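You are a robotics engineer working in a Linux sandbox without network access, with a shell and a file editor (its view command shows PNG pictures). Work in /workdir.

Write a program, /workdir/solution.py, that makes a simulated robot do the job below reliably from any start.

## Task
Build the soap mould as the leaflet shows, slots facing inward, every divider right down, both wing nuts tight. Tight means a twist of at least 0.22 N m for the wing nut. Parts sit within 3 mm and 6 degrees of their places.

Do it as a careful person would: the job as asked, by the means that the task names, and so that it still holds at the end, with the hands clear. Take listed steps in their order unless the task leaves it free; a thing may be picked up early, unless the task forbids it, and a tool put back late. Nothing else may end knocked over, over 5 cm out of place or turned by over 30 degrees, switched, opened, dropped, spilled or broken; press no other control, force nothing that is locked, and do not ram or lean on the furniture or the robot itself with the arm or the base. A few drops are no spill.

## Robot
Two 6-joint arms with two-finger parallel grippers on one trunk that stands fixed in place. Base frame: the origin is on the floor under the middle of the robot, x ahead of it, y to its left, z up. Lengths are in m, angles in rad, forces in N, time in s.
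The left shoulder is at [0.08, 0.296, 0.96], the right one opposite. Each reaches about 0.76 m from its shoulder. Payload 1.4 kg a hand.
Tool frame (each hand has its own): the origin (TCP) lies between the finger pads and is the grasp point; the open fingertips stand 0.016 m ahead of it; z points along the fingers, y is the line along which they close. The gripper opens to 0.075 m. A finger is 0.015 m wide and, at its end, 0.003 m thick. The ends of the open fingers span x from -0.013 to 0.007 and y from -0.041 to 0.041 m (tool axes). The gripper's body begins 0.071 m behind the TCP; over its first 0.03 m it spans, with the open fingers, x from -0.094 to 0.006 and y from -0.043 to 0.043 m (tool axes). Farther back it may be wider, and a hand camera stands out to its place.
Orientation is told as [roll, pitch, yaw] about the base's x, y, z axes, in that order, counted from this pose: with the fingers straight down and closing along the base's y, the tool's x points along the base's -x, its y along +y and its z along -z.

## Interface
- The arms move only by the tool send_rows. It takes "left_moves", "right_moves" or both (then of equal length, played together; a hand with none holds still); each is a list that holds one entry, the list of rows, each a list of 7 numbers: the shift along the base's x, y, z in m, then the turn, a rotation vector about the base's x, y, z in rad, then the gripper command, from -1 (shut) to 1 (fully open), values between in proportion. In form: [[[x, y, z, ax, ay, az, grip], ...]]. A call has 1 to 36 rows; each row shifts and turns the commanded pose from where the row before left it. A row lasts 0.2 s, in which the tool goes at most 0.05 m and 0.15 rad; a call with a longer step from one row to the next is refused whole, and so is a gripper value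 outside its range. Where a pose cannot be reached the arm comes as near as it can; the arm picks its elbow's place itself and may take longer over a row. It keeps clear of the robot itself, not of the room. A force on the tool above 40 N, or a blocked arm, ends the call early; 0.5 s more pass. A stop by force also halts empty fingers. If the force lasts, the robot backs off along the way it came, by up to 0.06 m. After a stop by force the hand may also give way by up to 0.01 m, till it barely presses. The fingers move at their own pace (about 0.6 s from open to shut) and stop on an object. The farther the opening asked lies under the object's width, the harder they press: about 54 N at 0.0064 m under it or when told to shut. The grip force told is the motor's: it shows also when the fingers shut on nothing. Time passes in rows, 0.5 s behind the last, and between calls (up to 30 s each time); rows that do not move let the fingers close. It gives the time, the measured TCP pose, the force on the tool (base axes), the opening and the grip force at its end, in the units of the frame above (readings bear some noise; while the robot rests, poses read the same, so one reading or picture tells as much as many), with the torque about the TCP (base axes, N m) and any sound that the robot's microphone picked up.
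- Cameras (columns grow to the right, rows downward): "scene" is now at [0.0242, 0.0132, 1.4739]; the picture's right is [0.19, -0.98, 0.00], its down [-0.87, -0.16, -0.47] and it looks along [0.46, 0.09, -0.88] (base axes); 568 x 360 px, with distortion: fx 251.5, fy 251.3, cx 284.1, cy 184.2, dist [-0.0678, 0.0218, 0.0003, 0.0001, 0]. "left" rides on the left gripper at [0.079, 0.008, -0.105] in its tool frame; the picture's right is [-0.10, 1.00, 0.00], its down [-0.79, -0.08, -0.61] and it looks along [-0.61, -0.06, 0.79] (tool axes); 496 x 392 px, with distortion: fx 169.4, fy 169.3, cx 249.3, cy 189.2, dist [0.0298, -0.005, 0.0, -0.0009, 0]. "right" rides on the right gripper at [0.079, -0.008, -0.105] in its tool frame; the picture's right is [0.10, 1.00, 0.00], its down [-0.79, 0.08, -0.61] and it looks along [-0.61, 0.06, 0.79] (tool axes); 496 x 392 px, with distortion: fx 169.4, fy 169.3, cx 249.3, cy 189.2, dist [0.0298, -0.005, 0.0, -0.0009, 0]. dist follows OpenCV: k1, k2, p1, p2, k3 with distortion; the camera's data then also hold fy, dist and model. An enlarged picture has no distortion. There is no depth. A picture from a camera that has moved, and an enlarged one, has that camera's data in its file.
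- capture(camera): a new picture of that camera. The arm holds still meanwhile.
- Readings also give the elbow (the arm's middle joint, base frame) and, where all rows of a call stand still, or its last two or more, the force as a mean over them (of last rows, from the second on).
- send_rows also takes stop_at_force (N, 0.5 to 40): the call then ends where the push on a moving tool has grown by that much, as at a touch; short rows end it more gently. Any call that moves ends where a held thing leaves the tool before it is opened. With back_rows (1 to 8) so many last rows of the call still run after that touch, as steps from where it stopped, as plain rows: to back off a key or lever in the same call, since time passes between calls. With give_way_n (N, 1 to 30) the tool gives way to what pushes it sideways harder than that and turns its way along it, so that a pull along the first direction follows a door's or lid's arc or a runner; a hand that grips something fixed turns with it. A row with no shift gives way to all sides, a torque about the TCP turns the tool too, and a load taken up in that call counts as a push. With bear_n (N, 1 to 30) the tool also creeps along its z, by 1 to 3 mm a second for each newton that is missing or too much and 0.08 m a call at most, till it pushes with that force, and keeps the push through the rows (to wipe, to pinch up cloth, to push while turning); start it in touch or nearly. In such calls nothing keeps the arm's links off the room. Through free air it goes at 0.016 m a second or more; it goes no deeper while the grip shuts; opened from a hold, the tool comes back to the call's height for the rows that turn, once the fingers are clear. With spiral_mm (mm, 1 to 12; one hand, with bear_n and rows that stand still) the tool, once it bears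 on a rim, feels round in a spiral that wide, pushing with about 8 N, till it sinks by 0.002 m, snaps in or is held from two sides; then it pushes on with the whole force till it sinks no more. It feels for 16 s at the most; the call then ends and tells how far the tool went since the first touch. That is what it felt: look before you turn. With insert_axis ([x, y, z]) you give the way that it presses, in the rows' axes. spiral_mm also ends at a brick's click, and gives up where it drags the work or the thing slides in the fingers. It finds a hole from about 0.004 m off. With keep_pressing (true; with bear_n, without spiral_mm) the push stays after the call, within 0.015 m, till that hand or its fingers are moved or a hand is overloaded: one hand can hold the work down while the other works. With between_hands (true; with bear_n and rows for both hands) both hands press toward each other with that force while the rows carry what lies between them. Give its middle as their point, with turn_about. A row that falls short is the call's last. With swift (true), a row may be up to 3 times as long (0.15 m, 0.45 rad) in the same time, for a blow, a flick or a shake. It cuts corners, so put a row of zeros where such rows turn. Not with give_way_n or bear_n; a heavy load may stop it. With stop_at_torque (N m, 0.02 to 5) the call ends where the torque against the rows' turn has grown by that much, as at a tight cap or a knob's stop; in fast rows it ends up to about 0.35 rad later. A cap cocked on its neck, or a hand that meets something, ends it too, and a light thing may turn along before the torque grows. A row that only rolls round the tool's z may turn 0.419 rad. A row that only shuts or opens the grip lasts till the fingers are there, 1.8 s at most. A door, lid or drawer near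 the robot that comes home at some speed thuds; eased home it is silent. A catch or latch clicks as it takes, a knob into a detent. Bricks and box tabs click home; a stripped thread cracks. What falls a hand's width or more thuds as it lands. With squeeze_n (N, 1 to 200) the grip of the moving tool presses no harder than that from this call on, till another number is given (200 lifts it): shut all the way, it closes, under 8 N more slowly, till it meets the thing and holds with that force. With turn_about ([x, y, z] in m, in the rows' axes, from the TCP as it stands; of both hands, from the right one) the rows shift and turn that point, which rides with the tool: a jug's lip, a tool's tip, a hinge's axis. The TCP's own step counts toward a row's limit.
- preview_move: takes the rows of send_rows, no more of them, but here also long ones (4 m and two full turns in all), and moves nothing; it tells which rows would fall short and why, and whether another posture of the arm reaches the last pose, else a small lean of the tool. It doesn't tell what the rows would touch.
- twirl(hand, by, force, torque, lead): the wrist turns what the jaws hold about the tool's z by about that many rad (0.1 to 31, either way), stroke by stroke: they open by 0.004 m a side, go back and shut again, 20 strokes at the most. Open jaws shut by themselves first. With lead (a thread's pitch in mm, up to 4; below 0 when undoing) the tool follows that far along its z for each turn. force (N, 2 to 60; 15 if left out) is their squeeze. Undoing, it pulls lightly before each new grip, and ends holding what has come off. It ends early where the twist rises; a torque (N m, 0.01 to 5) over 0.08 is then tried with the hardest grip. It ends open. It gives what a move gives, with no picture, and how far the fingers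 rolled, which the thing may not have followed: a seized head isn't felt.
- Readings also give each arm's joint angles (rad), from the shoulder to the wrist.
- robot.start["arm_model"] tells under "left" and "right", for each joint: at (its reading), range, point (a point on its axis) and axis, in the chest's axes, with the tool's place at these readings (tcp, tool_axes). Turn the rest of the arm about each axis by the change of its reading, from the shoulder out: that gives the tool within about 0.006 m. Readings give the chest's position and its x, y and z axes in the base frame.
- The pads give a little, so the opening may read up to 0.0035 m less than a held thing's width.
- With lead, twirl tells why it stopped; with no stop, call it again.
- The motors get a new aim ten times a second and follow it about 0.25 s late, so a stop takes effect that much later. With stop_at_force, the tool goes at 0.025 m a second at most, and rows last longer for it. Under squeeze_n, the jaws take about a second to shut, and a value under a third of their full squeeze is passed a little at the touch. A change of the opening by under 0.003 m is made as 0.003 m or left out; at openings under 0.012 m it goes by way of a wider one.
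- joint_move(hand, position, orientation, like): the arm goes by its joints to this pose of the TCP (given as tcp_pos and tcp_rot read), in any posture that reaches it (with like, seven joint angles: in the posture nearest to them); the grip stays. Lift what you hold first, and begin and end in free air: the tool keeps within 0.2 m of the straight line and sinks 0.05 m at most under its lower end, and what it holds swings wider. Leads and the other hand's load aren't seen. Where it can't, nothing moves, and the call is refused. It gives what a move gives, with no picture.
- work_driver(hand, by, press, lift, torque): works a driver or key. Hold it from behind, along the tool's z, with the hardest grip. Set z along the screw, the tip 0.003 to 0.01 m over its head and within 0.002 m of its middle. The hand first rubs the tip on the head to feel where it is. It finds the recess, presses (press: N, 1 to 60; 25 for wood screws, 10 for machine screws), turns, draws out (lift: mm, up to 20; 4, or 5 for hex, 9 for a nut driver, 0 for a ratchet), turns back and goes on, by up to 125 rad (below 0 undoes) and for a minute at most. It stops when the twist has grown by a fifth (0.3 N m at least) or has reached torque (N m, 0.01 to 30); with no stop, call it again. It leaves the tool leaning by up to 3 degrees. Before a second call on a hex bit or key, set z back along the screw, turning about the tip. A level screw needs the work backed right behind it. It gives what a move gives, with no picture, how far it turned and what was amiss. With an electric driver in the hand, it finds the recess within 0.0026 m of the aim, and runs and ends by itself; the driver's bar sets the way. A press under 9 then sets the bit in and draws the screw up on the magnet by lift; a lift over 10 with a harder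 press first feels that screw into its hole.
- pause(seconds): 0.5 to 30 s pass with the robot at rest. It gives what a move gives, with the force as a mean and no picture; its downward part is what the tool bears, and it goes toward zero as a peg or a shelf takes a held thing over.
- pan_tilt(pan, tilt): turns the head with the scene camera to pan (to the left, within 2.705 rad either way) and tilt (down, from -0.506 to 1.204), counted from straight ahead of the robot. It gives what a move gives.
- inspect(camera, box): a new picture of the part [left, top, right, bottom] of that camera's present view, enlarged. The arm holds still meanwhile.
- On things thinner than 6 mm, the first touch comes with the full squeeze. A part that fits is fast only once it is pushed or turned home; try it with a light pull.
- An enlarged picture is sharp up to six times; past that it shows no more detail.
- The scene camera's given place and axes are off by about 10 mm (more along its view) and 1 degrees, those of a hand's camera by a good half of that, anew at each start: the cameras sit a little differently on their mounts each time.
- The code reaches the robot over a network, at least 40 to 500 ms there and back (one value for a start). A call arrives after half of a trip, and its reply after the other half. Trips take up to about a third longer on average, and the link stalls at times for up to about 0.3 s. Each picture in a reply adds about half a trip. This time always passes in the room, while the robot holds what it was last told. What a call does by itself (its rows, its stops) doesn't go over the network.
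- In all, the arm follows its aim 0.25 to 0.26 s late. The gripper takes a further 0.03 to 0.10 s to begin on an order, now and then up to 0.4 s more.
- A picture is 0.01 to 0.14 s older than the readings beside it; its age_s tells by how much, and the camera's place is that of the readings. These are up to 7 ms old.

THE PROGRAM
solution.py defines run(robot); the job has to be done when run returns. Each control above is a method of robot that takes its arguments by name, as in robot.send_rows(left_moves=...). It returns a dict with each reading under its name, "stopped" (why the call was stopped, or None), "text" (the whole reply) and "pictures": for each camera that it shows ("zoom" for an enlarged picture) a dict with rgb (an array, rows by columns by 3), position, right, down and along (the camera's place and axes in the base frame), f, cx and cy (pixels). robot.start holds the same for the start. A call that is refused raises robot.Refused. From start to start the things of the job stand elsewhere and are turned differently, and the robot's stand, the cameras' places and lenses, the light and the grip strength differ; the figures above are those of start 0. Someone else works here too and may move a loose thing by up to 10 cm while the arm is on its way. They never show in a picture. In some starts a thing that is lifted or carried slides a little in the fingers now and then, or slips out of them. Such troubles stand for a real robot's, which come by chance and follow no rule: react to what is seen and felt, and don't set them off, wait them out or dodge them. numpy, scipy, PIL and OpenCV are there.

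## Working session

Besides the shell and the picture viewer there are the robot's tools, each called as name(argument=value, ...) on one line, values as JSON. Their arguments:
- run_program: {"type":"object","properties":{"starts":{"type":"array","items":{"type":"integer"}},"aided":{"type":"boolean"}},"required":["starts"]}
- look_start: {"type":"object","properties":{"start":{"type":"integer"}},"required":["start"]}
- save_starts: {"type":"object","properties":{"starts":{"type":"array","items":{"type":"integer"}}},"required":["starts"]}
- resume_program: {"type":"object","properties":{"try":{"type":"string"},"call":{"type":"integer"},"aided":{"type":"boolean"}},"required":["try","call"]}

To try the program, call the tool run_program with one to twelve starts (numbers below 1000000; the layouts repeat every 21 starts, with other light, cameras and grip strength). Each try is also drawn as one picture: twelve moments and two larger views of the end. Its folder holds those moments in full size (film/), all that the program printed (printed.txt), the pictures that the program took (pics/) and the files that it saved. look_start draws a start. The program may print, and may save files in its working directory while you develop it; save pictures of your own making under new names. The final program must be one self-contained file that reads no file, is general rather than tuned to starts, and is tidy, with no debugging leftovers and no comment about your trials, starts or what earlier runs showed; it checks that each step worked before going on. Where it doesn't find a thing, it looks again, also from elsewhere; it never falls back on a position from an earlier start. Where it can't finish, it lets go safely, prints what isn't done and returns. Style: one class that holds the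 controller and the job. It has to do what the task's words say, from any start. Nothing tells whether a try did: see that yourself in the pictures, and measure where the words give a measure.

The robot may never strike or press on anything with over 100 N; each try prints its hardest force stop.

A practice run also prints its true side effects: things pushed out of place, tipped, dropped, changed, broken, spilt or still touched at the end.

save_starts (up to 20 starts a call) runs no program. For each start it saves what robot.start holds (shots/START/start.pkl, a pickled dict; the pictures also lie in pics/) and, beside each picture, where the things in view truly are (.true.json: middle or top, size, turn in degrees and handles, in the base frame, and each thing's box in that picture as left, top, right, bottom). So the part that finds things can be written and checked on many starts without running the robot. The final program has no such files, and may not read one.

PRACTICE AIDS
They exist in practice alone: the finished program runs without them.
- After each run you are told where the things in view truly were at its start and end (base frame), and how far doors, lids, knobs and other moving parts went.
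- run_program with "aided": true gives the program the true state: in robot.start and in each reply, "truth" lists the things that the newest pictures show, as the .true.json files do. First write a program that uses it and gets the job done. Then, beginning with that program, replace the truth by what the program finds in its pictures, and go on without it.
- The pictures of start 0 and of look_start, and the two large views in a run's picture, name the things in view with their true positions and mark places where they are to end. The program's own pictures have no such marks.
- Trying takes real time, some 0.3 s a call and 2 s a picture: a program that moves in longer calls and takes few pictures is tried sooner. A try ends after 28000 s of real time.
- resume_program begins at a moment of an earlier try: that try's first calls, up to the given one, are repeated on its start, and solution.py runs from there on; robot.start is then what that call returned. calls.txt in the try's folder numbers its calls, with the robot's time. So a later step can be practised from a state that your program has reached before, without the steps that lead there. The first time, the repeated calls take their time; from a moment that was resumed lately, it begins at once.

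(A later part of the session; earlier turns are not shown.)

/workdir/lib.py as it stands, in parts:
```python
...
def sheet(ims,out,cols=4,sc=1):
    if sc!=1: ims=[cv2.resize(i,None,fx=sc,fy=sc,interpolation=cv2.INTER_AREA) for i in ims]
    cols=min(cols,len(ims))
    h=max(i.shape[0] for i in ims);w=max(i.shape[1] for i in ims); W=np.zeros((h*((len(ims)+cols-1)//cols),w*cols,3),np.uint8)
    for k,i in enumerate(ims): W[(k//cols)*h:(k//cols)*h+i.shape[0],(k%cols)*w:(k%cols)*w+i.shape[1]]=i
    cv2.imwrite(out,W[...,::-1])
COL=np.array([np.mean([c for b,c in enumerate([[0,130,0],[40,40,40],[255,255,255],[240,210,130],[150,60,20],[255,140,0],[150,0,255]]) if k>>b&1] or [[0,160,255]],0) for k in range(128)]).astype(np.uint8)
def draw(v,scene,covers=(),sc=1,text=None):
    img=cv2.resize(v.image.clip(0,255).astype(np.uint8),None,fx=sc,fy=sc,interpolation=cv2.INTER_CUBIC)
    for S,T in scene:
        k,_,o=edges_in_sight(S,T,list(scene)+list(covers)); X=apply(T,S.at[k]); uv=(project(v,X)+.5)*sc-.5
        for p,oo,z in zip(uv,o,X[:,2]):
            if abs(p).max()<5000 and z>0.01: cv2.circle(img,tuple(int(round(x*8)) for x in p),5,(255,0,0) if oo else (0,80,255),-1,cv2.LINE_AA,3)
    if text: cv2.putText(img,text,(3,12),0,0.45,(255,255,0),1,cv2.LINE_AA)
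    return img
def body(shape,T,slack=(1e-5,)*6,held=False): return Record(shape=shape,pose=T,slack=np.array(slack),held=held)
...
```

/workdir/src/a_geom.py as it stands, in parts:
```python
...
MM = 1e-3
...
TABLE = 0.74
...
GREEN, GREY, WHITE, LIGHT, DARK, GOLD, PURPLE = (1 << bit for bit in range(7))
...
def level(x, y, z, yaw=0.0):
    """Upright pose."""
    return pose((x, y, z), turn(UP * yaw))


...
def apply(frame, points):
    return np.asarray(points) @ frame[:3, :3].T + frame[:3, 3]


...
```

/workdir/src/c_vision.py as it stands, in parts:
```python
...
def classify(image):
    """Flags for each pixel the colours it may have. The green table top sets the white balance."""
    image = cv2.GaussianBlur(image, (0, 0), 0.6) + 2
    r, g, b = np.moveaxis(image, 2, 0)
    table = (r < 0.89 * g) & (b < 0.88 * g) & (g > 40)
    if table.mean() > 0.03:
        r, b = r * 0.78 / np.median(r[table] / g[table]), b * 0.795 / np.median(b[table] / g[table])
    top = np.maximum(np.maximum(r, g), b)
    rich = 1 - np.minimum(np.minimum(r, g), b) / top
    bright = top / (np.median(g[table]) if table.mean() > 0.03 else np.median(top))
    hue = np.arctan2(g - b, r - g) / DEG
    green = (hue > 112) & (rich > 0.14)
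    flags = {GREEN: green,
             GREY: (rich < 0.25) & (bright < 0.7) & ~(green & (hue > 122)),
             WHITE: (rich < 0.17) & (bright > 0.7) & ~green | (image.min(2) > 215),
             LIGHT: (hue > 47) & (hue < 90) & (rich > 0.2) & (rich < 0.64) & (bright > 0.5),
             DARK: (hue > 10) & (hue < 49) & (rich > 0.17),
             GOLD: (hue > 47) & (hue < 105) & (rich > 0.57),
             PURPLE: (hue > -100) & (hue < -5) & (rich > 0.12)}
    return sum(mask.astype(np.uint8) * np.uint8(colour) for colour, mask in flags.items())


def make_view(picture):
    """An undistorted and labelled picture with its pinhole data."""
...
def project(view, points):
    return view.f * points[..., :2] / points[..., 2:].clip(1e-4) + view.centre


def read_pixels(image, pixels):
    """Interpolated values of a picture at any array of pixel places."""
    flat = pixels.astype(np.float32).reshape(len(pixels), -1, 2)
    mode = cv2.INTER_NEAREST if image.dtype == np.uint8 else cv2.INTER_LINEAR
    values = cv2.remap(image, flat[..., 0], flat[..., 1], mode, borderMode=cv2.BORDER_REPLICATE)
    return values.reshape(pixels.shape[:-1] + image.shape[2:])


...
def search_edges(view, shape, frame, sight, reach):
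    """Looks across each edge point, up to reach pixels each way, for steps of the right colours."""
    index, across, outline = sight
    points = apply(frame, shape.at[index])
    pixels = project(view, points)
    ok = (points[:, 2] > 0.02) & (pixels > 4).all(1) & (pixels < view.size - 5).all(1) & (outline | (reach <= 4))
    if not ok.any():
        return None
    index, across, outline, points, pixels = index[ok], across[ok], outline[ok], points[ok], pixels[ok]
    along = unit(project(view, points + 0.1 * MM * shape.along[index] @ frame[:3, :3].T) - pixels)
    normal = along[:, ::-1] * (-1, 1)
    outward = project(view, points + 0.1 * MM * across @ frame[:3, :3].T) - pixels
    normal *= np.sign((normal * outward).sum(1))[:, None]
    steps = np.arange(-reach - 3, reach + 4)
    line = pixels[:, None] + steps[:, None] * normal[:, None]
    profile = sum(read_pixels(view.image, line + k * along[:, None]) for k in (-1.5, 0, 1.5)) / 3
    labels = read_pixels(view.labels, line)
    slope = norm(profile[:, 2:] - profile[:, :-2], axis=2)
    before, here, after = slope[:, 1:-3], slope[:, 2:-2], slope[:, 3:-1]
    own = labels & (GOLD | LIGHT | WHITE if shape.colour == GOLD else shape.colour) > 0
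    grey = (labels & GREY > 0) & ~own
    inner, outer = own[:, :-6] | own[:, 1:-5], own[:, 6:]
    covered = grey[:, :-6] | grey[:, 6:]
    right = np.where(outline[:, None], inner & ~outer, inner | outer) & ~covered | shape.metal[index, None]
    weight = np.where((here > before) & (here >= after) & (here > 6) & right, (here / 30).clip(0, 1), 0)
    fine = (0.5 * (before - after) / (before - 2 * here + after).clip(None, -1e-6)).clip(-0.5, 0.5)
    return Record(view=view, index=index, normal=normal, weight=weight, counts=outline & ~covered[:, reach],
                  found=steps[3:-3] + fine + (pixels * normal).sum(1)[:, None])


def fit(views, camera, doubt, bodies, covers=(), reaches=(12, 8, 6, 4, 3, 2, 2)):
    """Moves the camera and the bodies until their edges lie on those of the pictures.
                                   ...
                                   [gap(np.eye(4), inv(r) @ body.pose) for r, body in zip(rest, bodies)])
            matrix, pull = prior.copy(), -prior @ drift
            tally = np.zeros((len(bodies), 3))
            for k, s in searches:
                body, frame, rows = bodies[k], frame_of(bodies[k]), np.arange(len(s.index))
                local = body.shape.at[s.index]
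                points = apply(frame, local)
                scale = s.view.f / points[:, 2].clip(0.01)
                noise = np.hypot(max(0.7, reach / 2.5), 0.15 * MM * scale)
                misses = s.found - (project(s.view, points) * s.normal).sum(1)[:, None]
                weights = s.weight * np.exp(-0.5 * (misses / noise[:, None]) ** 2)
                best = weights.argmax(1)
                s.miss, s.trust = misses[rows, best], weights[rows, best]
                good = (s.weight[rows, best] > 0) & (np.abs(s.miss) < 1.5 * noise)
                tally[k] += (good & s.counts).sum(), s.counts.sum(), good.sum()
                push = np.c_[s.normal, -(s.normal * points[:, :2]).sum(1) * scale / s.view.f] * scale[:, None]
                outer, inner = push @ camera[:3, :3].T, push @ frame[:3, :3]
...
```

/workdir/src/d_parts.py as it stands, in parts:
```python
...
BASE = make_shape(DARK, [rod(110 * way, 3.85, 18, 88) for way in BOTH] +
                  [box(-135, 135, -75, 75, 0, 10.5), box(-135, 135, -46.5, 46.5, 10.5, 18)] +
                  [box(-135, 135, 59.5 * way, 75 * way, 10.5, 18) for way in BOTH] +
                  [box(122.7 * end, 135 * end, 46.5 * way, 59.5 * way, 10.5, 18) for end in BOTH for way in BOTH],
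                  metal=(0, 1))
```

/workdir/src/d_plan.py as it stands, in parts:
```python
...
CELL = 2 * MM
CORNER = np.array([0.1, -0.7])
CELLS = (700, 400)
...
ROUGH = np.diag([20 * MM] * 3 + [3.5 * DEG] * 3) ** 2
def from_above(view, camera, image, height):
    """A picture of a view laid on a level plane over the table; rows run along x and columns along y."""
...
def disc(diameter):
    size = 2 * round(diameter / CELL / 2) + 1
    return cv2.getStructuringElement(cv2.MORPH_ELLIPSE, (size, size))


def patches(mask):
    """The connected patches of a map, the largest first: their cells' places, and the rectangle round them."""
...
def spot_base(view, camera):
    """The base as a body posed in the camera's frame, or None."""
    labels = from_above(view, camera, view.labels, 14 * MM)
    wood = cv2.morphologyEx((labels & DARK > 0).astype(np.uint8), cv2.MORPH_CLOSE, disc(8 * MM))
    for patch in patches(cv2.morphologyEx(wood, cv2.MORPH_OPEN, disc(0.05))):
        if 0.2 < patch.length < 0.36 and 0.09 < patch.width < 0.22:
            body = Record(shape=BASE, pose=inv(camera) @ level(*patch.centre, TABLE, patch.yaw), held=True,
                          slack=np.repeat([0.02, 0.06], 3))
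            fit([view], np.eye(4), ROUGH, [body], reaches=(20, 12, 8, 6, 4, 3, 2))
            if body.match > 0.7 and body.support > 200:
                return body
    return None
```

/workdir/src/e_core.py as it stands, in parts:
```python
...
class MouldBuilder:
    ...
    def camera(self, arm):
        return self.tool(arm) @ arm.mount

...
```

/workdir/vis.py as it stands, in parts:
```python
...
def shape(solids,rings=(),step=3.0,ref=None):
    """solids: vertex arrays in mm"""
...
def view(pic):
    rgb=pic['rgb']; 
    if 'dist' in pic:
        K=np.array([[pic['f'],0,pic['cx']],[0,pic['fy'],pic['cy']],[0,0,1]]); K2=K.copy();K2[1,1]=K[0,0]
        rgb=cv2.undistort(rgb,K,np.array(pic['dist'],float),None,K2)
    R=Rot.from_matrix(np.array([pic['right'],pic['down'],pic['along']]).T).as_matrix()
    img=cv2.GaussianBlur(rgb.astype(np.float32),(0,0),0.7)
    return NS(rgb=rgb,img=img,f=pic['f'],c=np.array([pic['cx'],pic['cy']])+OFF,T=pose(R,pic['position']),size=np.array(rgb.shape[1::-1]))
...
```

View /workdir/v/m.png

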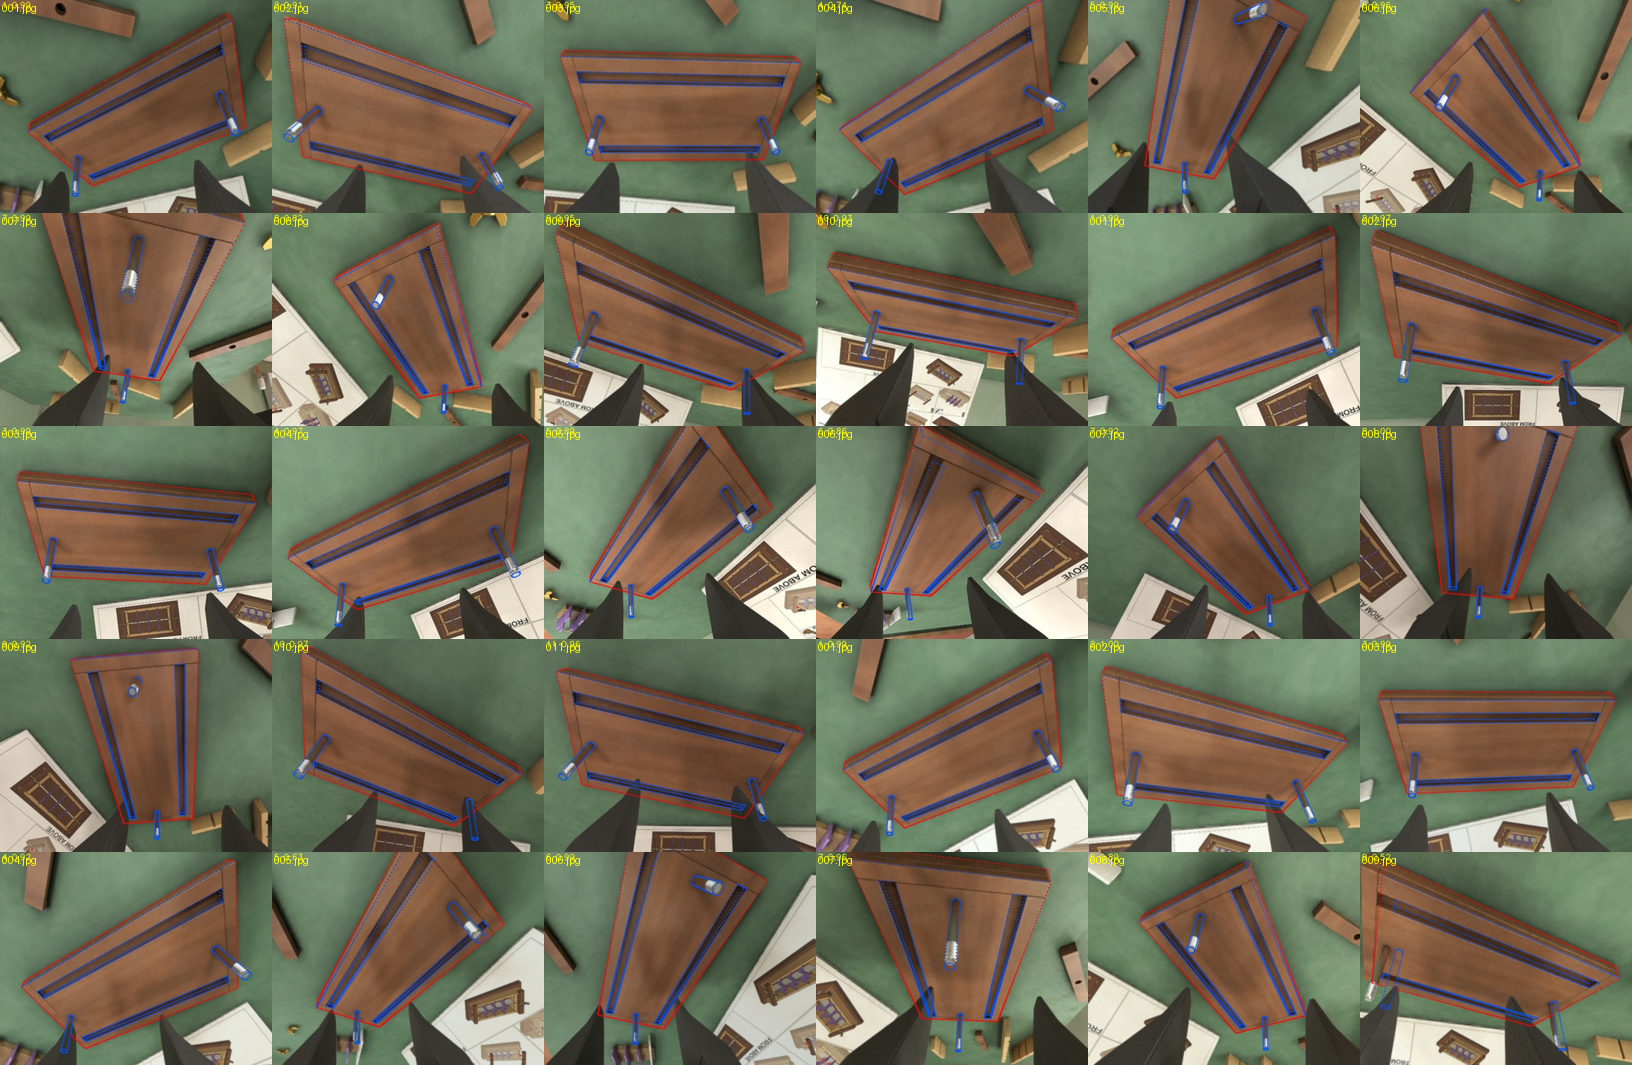

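```bash
cd /workdir && export OMP_NUM_THREADS=1 OPENBLAS_NUM_THREADS=1 && ls runs/014_start0/pics | head -80 | tr '\n' ' '; cat runs/014_start0/pics/$(ls runs/014_start0/pics | grep json | sed -n 20p); head -c 1500 runs/014_start0/calls.txt
```

```text
000_left.json 000_left.png 000_right.json 000_right.png 000_scene.json 000_scene.png 005_left.json 005_left.png 007_left.json 007_left.png 009_left.json 009_left.png 012_left.json 012_left.png 014_left.json 014_left.png 017_left.json 017_left.png 019_right.json 019_right.png 021_right.json 021_right.png 024_right.json 024_right.png 026_right.json 026_right.png 028_right.json 028_right.png 031_right.json 031_right.png 034_zoom.json 034_zoom.png 035_left.json 035_left.png 036_zoom.json 036_zoom.png 039_zoom.json 039_zoom.png 040_left.json 040_left.png 041_zoom.json 041_zoom.png 043_left.json 043_left.png 044_zoom.json 044_zoom.png 047_left.json 047_left.png 048_zoom.json 048_zoom.png 050_left.json 050_left.png 053_left.json 053_left.png 054_zoom.json 054_zoom.png 058_zoom.json 058_zoom.png 059_right.json 059_right.png 060_zoom.json 060_zoom.png 063_zoom.json 063_zoom.png 064_right.json 064_right.png 065_zoom.json 065_zoom.png 067_right.json 067_right.png 068_zoom.json 068_zoom.png 071_right.json 071_right.png 074_right.json 074_right.png 075_zoom.json 075_zoom.png 077_right.json 077_right.png {"position": [0.4081, 0.1001, 0.9836], "right": [-0.3112, 0.9503, 0.0002], "down": [0.7301, 0.239, 0.6401], "along": [0.6083, 0.1994, -0.7683], "f": 169.4, "cx": 249.3, "cy": 189.2, "fy": 169.3, "dist": [0.0298, -0.005, 0.0, -0.0009, 0], "model": "radial", "age_s": 0.043}1 1.9 s send_rows
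2 3.6 s send_rows
3 5.5 s send_rows
4 5.6 s capture
5 8.0 s send_rows
6 8.1 s capture
7 10.4 s send_rows
8 10.6 s capture
9 12.6 s send_rows
10 12.8 s capture
11 15.1 s send_rows
12 15.2 s capture
13 17.6 s send_rows
14 17.9 s capture
15 19.9 s send_rows
16 20.1 s capture
17 22.3 s send_rows
18 22.5 s capture
19 24.7 s send_rows
20 24.9 s capture
21 26.9 s send_rows
22 27.1 s capture
23 29.3 s send_rows
24 29.5 s capture
25 31.9 s send_rows
26 32.1 s capture
27 37.0 s send_rows
28 37.2 s inspect
29 37.5 s capture
30 37.9 s inspect
31 42.2 s send_rows
32 42.4 s inspect
33 42.7 s capture
34 43.1 s inspect
35 45.9 s send_rows
36 46.1 s capture
37 46.5 s inspect
38 50.0 s send_rows
39 50.1 s capture
40 50.5 s inspect
41 54.2 s send_rows
42 54.4 s capture
43 57.5 s send_rows
44 57.6 s capture
45 58.0 s inspect
46 61.9 s send_rows
47 68.4 s send_rows
48 68.6 s inspect
49 68.9 s capture
50 69.3 s inspect
51 73.5 s send_rows
52 73.7 s inspect
53 74.0 s capture
54 74.4 s inspect
55 78.1 s send_rows
56 78.3 s capture
57 78.6 s inspect
58 81.5 s send_rows
59 81.7 s capture
60 85.2 s send_rows
61 85.4 s capture
62 85.7 s inspect
63 88.6 s send_rows
64 88.8 s capture
65 89.2 s inspect
66 93.7 s send_rows
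```

```bash
cd /workdir && export OMP_NUM_THREADS=1 OPENBLAS_NUM_THREADS=1 && cat >> lib.py <<'E'
import json
def loadpic(f):
    d=json.load(open(f[:-4]+'.json')); d['rgb']=cv2.imread(f)[...,::-1].copy(); return d
def lab(v): return Record(**{**vars(v),'image':COL[v.labels]})
E
cat > t12.py <<'E'
from lib import *
ims=[]
for f in ('014_start0/pics/047_left','014_start0/pics/050_left','014_start0/pics/071_right','014_start0/pics/077_right'):
    v=make_view(loadpic(f'runs/{f}.png')); camera=v.stated
    labels = from_above(v, camera, v.labels, 14 * MM)
    wood = cv2.morphologyEx((labels & DARK > 0).astype(np.uint8), cv2.MORPH_CLOSE, disc(8 * MM))
    for patch in patches(cv2.morphologyEx(wood, cv2.MORPH_OPEN, disc(0.05))):
        if 0.2 < patch.length < 0.36 and 0.09 < patch.width < 0.22:
            b=body(BASE,inv(camera) @ level(*patch.centre, TABLE, patch.yaw),np.repeat([0.02, 0.06], 3),True); T0=b.pose
            fit([v], np.eye(4), ROUGH, [b], reaches=(20, 12, 8, 6, 4, 3, 2)); print(f,patch.length,patch.width,b.match,b.support)
            ims+=[draw(lab(v),[(BASE,T0)]),draw(v,[(BASE,b.pose)])]
sheet(ims,'v/m.png',4,0.85)
E
python3 t12.py
```

```text
014_start0/pics/047_left 0.2789538462162018 0.15498445522785187 0.8576923076923076 751.0
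014_start0/pics/050_left 0.2813714106082916 0.15362581205368042 0.8436213991769548 751.0
014_start0/pics/071_right 0.31908627939224243 0.1678877581357956 0.6566037735849056 679.0
014_start0/pics/077_right 0.2947938997745514 0.18515933644771576 0.7843866171003717 730.0
014_start0/pics/077_right 0.2579221386909485 0.1400050927400589 0.7238095238095238 239.0
```

View /workdir/v/m.png

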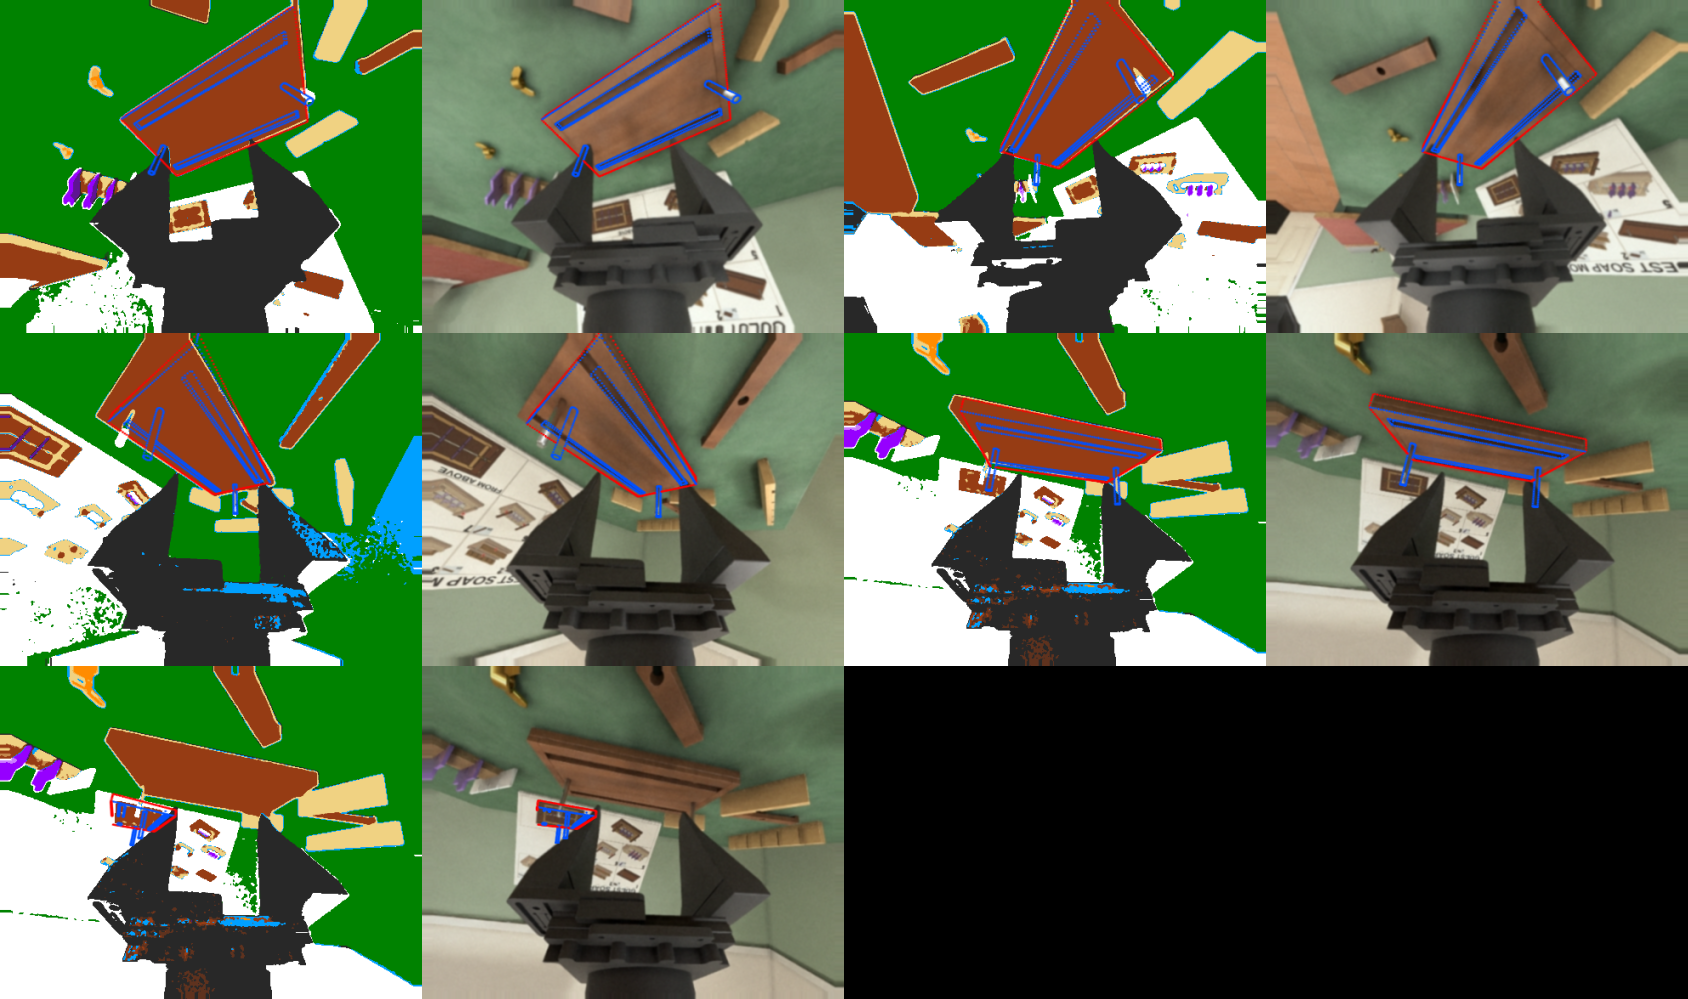

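```bash
cd /workdir && export OMP_NUM_THREADS=1 OPENBLAS_NUM_THREADS=1 && cat > t12.py <<'E'
from lib import *
import lib,time
S=[]
for f in sorted(glob.glob('runs/014_start*/pics/*_[lr]*t.png')):
    if int(f.split('/')[-1][:3])<33: continue
    v=make_view(loadpic(f)); camera=v.stated
    labels = from_above(v, camera, v.labels, 14 * MM)
    wood = cv2.morphologyEx((labels & DARK > 0).astype(np.uint8), cv2.MORPH_CLOSE, disc(8 * MM))
    for patch in patches(cv2.morphologyEx(wood, cv2.MORPH_OPEN, disc(0.05))):
        if 0.2 < patch.length < 0.36 and 0.09 < patch.width < 0.22:
            S.append((f,v,inv(camera) @ level(*patch.centre, TABLE, patch.yaw))); break
    else: print('none',f)
print(len(S))
src=open('src/c_vision.py').read()
for name,rep,reaches in (('old',('',''),(20,12,8,6,4,3,2)),('wide',('',''),(40,28,20,12,8,6,4,3,2)),('soft',('reach / 2.5','reach / 1.6 - 0.5'),(40,28,20,12,8,6,4,3,2)),('soft2',('reach / 2.5','reach / 1.6 - 0.5'),(30,20,12,8,6,4,3,2))):
    g=dict(vars(lib)); exec(src.replace(*rep),g); M=[]; t=time.time()
    for f,v,T in S:
        b=body(BASE,T,np.repeat([0.02, 0.06], 3),True); g['fit']([v],np.eye(4),ROUGH,[b],reaches=reaches); M.append((b.match,f,v,b.pose))
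    M.sort(key=lambda m:m[0]); print(name,np.array([m[0] for m in M])[:22],time.time()-t)
    if name=='soft': sheet([draw(m[2],[(BASE,m[3])],text='%.2f'%m[0]) for m in M[:8]],'v/m.png',4,0.8)
E
python3 t12.py
```

```text
none runs/014_start9/pics/079_right.png
72
old [0.51 0.61 0.66 0.68 0.68 0.7  0.72 0.72 0.72 0.77 0.78 0.78 0.79 0.79 0.8  0.84 0.84 0.85 0.86 0.86 0.86 0.86] 3.1561717987060547
wide [0.61 0.66 0.68 0.69 0.71 0.71 0.74 0.77 0.78 0.79 0.8  0.81 0.82 0.84 0.84 0.85 0.85 0.86 0.86 0.86 0.87 0.87] 4.222108840942383
soft [0.59 0.62 0.7  0.71 0.72 0.75 0.77 0.77 0.78 0.78 0.78 0.83 0.83 0.84 0.84 0.85 0.85 0.86 0.87 0.87 0.87 0.87] 4.132469654083252
soft2 [0.61 0.62 0.68 0.7  0.71 0.73 0.75 0.77 0.77 0.78 0.79 0.79 0.79 0.83 0.83 0.84 0.84 0.85 0.85 0.85 0.87 0.87] 3.626157283782959
```

View /workdir/v/m.png

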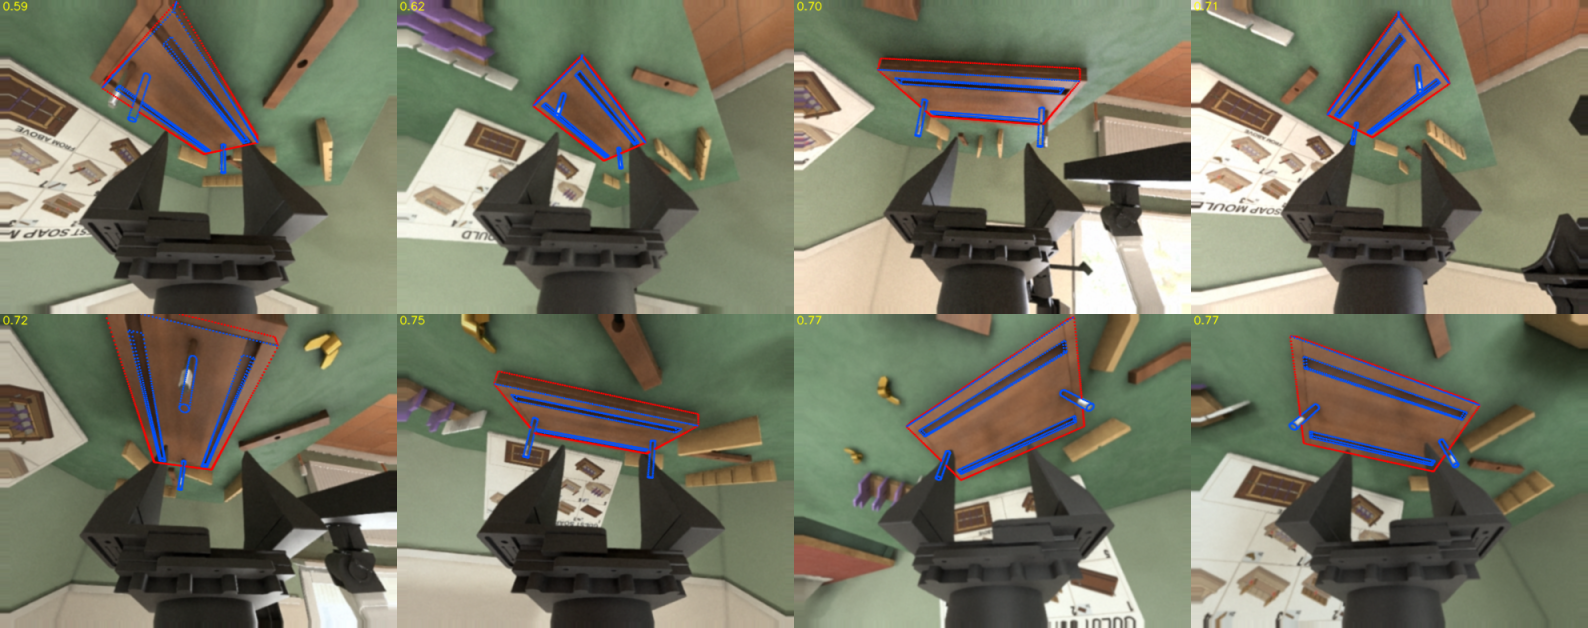

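```bash
cd /workdir && export OMP_NUM_THREADS=1 OPENBLAS_NUM_THREADS=1 && python3 - <<'E'
s=open('src/c_vision.py').read()
s=s.replace('''    flags = {GREEN: green,
             GREY: (rich < 0.25) & (bright < 0.7) & ~(green & (hue > 122)),''','''    grey = (rich < 0.27) & (bright < 0.7) & ~(green & (hue > 122))
    flags = {GREEN: green,
             GREY: cv2.morphologyEx(grey.astype(np.uint8), cv2.MORPH_OPEN, np.ones((5, 5))),''')
open('src/c_vision.py','w').write(s)
s=open('t12.py').read()
s=s.replace("g['fit']([v],np.eye(4),ROUGH,[b],reaches=reaches); M.append((b.match,f,v,b.pose))","r=g['fit']([v],np.eye(4),ROUGH,[b],reaches=reaches); M.append((b.match,f,v,b.pose,r))")
s=s.replace("sheet([draw(m[2],[(BASE,m[3])],text='%.2f'%m[0]) for m in M[:8]],'v/m.png',4,0.8)","sheet([drawres(m[2],[(BASE,m[3])],m[4],2)[:500,200:800] for m in M[:6]],'v/m.png',3,0.9)")
open('t12.py','w').write(s)
open('lib.py','a').write('''
def drawres(v,scene,res,sc=2):
    img=cv2.resize(v.image.clip(0,255).astype(np.uint8),None,fx=sc,fy=sc,interpolation=cv2.INTER_CUBIC)
    for k,s in res.searches:
        if s.view is not v: continue
        S,T=scene[k]; uv=(project(v,apply(T,S.at[s.index]))+.5)*sc-.5
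        for p,c,t in zip(uv,s.counts,s.trust): cv2.circle(img,tuple(int(round(x*8)) for x in p),6,((0,255,0) if t>.05 else (255,0,0)) if c else ((0,200,255) if t>.05 else (0,0,255)),-1,cv2.LINE_AA,3)
    return img
''')
E
python3 t12.py
```

```text
none runs/014_start9/pics/079_right.png
72
old [0.49 0.57 0.61 0.66 0.66 0.66 0.68 0.72 0.73 0.77 0.78 0.78 0.81 0.83 0.84 0.84 0.84 0.85 0.86 0.86 0.87 0.87] 3.026362657546997
wide [0.57 0.66 0.66 0.67 0.68 0.78 0.78 0.81 0.81 0.82 0.83 0.83 0.84 0.84 0.85 0.85 0.85 0.86 0.87 0.87 0.87 0.88] 3.9565672874450684
soft [0.61 0.63 0.64 0.68 0.72 0.75 0.78 0.78 0.79 0.79 0.81 0.83 0.83 0.84 0.84 0.85 0.85 0.87 0.87 0.87 0.88 0.88] 3.983252763748169
soft2 [0.58 0.59 0.63 0.64 0.68 0.73 0.75 0.78 0.78 0.79 0.79 0.8  0.83 0.83 0.83 0.84 0.84 0.85 0.85 0.87 0.87 0.87] 3.494347095489502
```

View /workdir/v/m.png

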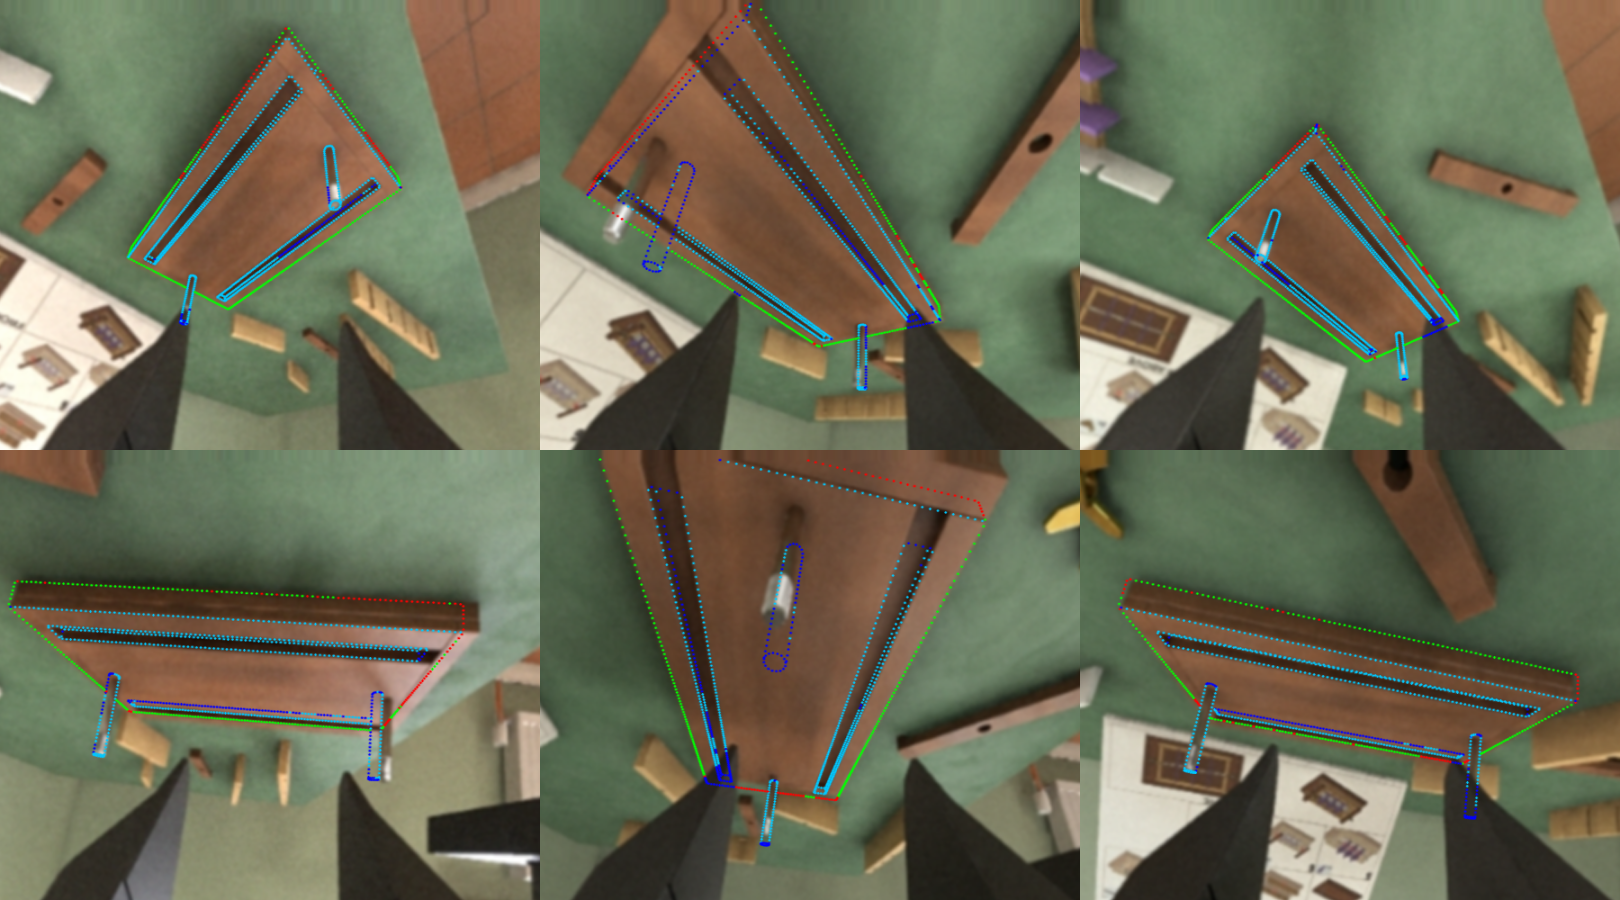

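```bash
cd /workdir && export OMP_NUM_THREADS=1 OPENBLAS_NUM_THREADS=1 && python3 - <<'E'
s=open('t12.py').read()
a=s.index("for name,rep"); b=s.index("    g=dict")
s=s[:a]+'''R=(36,24,16,10,6,4,3,2); old='slope = norm(profile[:, 2:] - profile[:, :-2], axis=2)'
def ch(k,n=0): return (old,f'profile = profile + {k} * (profile - profile.mean(2, keepdims=True)) * (100 / (profile.mean(2, keepdims=True) + 20)) ** {n}\\n    '+old)
for name,rep,reaches in (('old',('',''),R),('c1',ch(1),R),('c2',ch(2),R),('soft',ch(2,1),R),('c4',ch(4,1),R)):
'''+s[b:]
s=s.replace("[:22],time.time()-t)","[:16],np.mean([m[0] for m in M]).round(3),np.median([np.sqrt((s.trust*s.miss**2).sum()/s.trust.sum()) for m in M for _,s in m[4].searches]).round(3))")
open('t12.py','w').write(s)
E
python3 t12.py
```

```text
none runs/014_start9/pics/079_right.png
72
old [0.57 0.61 0.66 0.66 0.68 0.72 0.76 0.77 0.78 0.78 0.81 0.82 0.83 0.83 0.84 0.84] 0.902 0.348
c1 [0.48 0.51 0.68 0.73 0.75 0.78 0.84 0.86 0.86 0.87 0.88 0.89 0.89 0.89 0.91 0.92] 0.935 0.328
c2 [0.51 0.68 0.73 0.76 0.79 0.82 0.84 0.86 0.87 0.88 0.88 0.91 0.92 0.92 0.92 0.93] 0.945 0.323
soft [0.56 0.58 0.72 0.76 0.78 0.86 0.88 0.88 0.9  0.92 0.94 0.94 0.95 0.95 0.95 0.96] 0.951 0.333
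c4 [0.56 0.6  0.73 0.76 0.78 0.87 0.88 0.9  0.92 0.92 0.94 0.95 0.95 0.95 0.96 0.96] 0.953 0.341
```

```bash
cd /workdir && export OMP_NUM_THREADS=1 OPENBLAS_NUM_THREADS=1 && python3 - <<'E'
s=open('src/c_vision.py').read()
s=s.replace('''    labels = read_pixels(view.labels, line)
''','''    shade = profile.mean(2, keepdims=True)
    profile += (profile - shade) * 200 / (shade + 20)
    labels = read_pixels(view.labels, line)
''')
open('src/c_vision.py','w').write(s)
s=open('src/d_plan.py').read()
s=s.replace("reaches=(20, 12, 8, 6, 4, 3, 2)","reaches=(36, 24, 16, 10, 6, 4, 3, 2)").replace("body.match > 0.7 and body.support > 200","body.match > 0.8 and body.support > 300")
open('src/d_plan.py','w').write(s)
open('lib.py','a').write('''
def loadshots(n):
    d=pickle.load(open(f'/workdir/data/s{n}.pkl','rb')); out=[]
    for s in d['shots']:
        im=s['image'].astype(np.float32); out.append(Record(side=s['side'],camera=s['camera'],view=Record(image=im,labels=classify(im),f=s['f'],centre=s['centre'],size=np.array(im.shape[1::-1]))))
    return d['base'],out
''')
E
cat > t13.py <<'E'
from lib import *
ims=[]
for n in (0,1,9):
  base,shots=loadshots(n)
  for h in (6,33):
    tot={c:np.zeros(CELLS[::-1],np.float32) for c in (GREEN,WHITE,LIGHT,DARK,GOLD,PURPLE)}
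    for s in shots:
        if not hasattr(s,'lab'):
            L=s.view.labels; s.lab=L&~np.uint8(GREEN)|cv2.erode(L&GREEN,np.ones((3,3)))
        L=from_above(s.view,s.camera,s.lab,h*MM)
        X=np.indices(CELLS[::-1]).transpose(1,2,0)*CELL+CORNER-s.camera[:2,3]; w=1/((X**2).sum(2)+(s.camera[2,3]-TABLE)**2)**2
        for c in tot: tot[c]+=w*(L&c>0)
    img=np.zeros(CELLS[::-1]+(3,))
    for c in tot:
        if c!=GREEN: img+=(tot[c]/(tot[c]+4*tot[GREEN]+0.3*sum(tot.values())+1e-6))[...,None]*COL[c]*1.3
    img[...,1]+=60*(tot[GREEN]>0.5*sum(tot.values()))
    ims.append(img.clip(0,255).astype(np.uint8)[::-1,::-1])
sheet(ims,'v/m.png',2,1)
E
python3 t13.py
```

```text
(no output)
```

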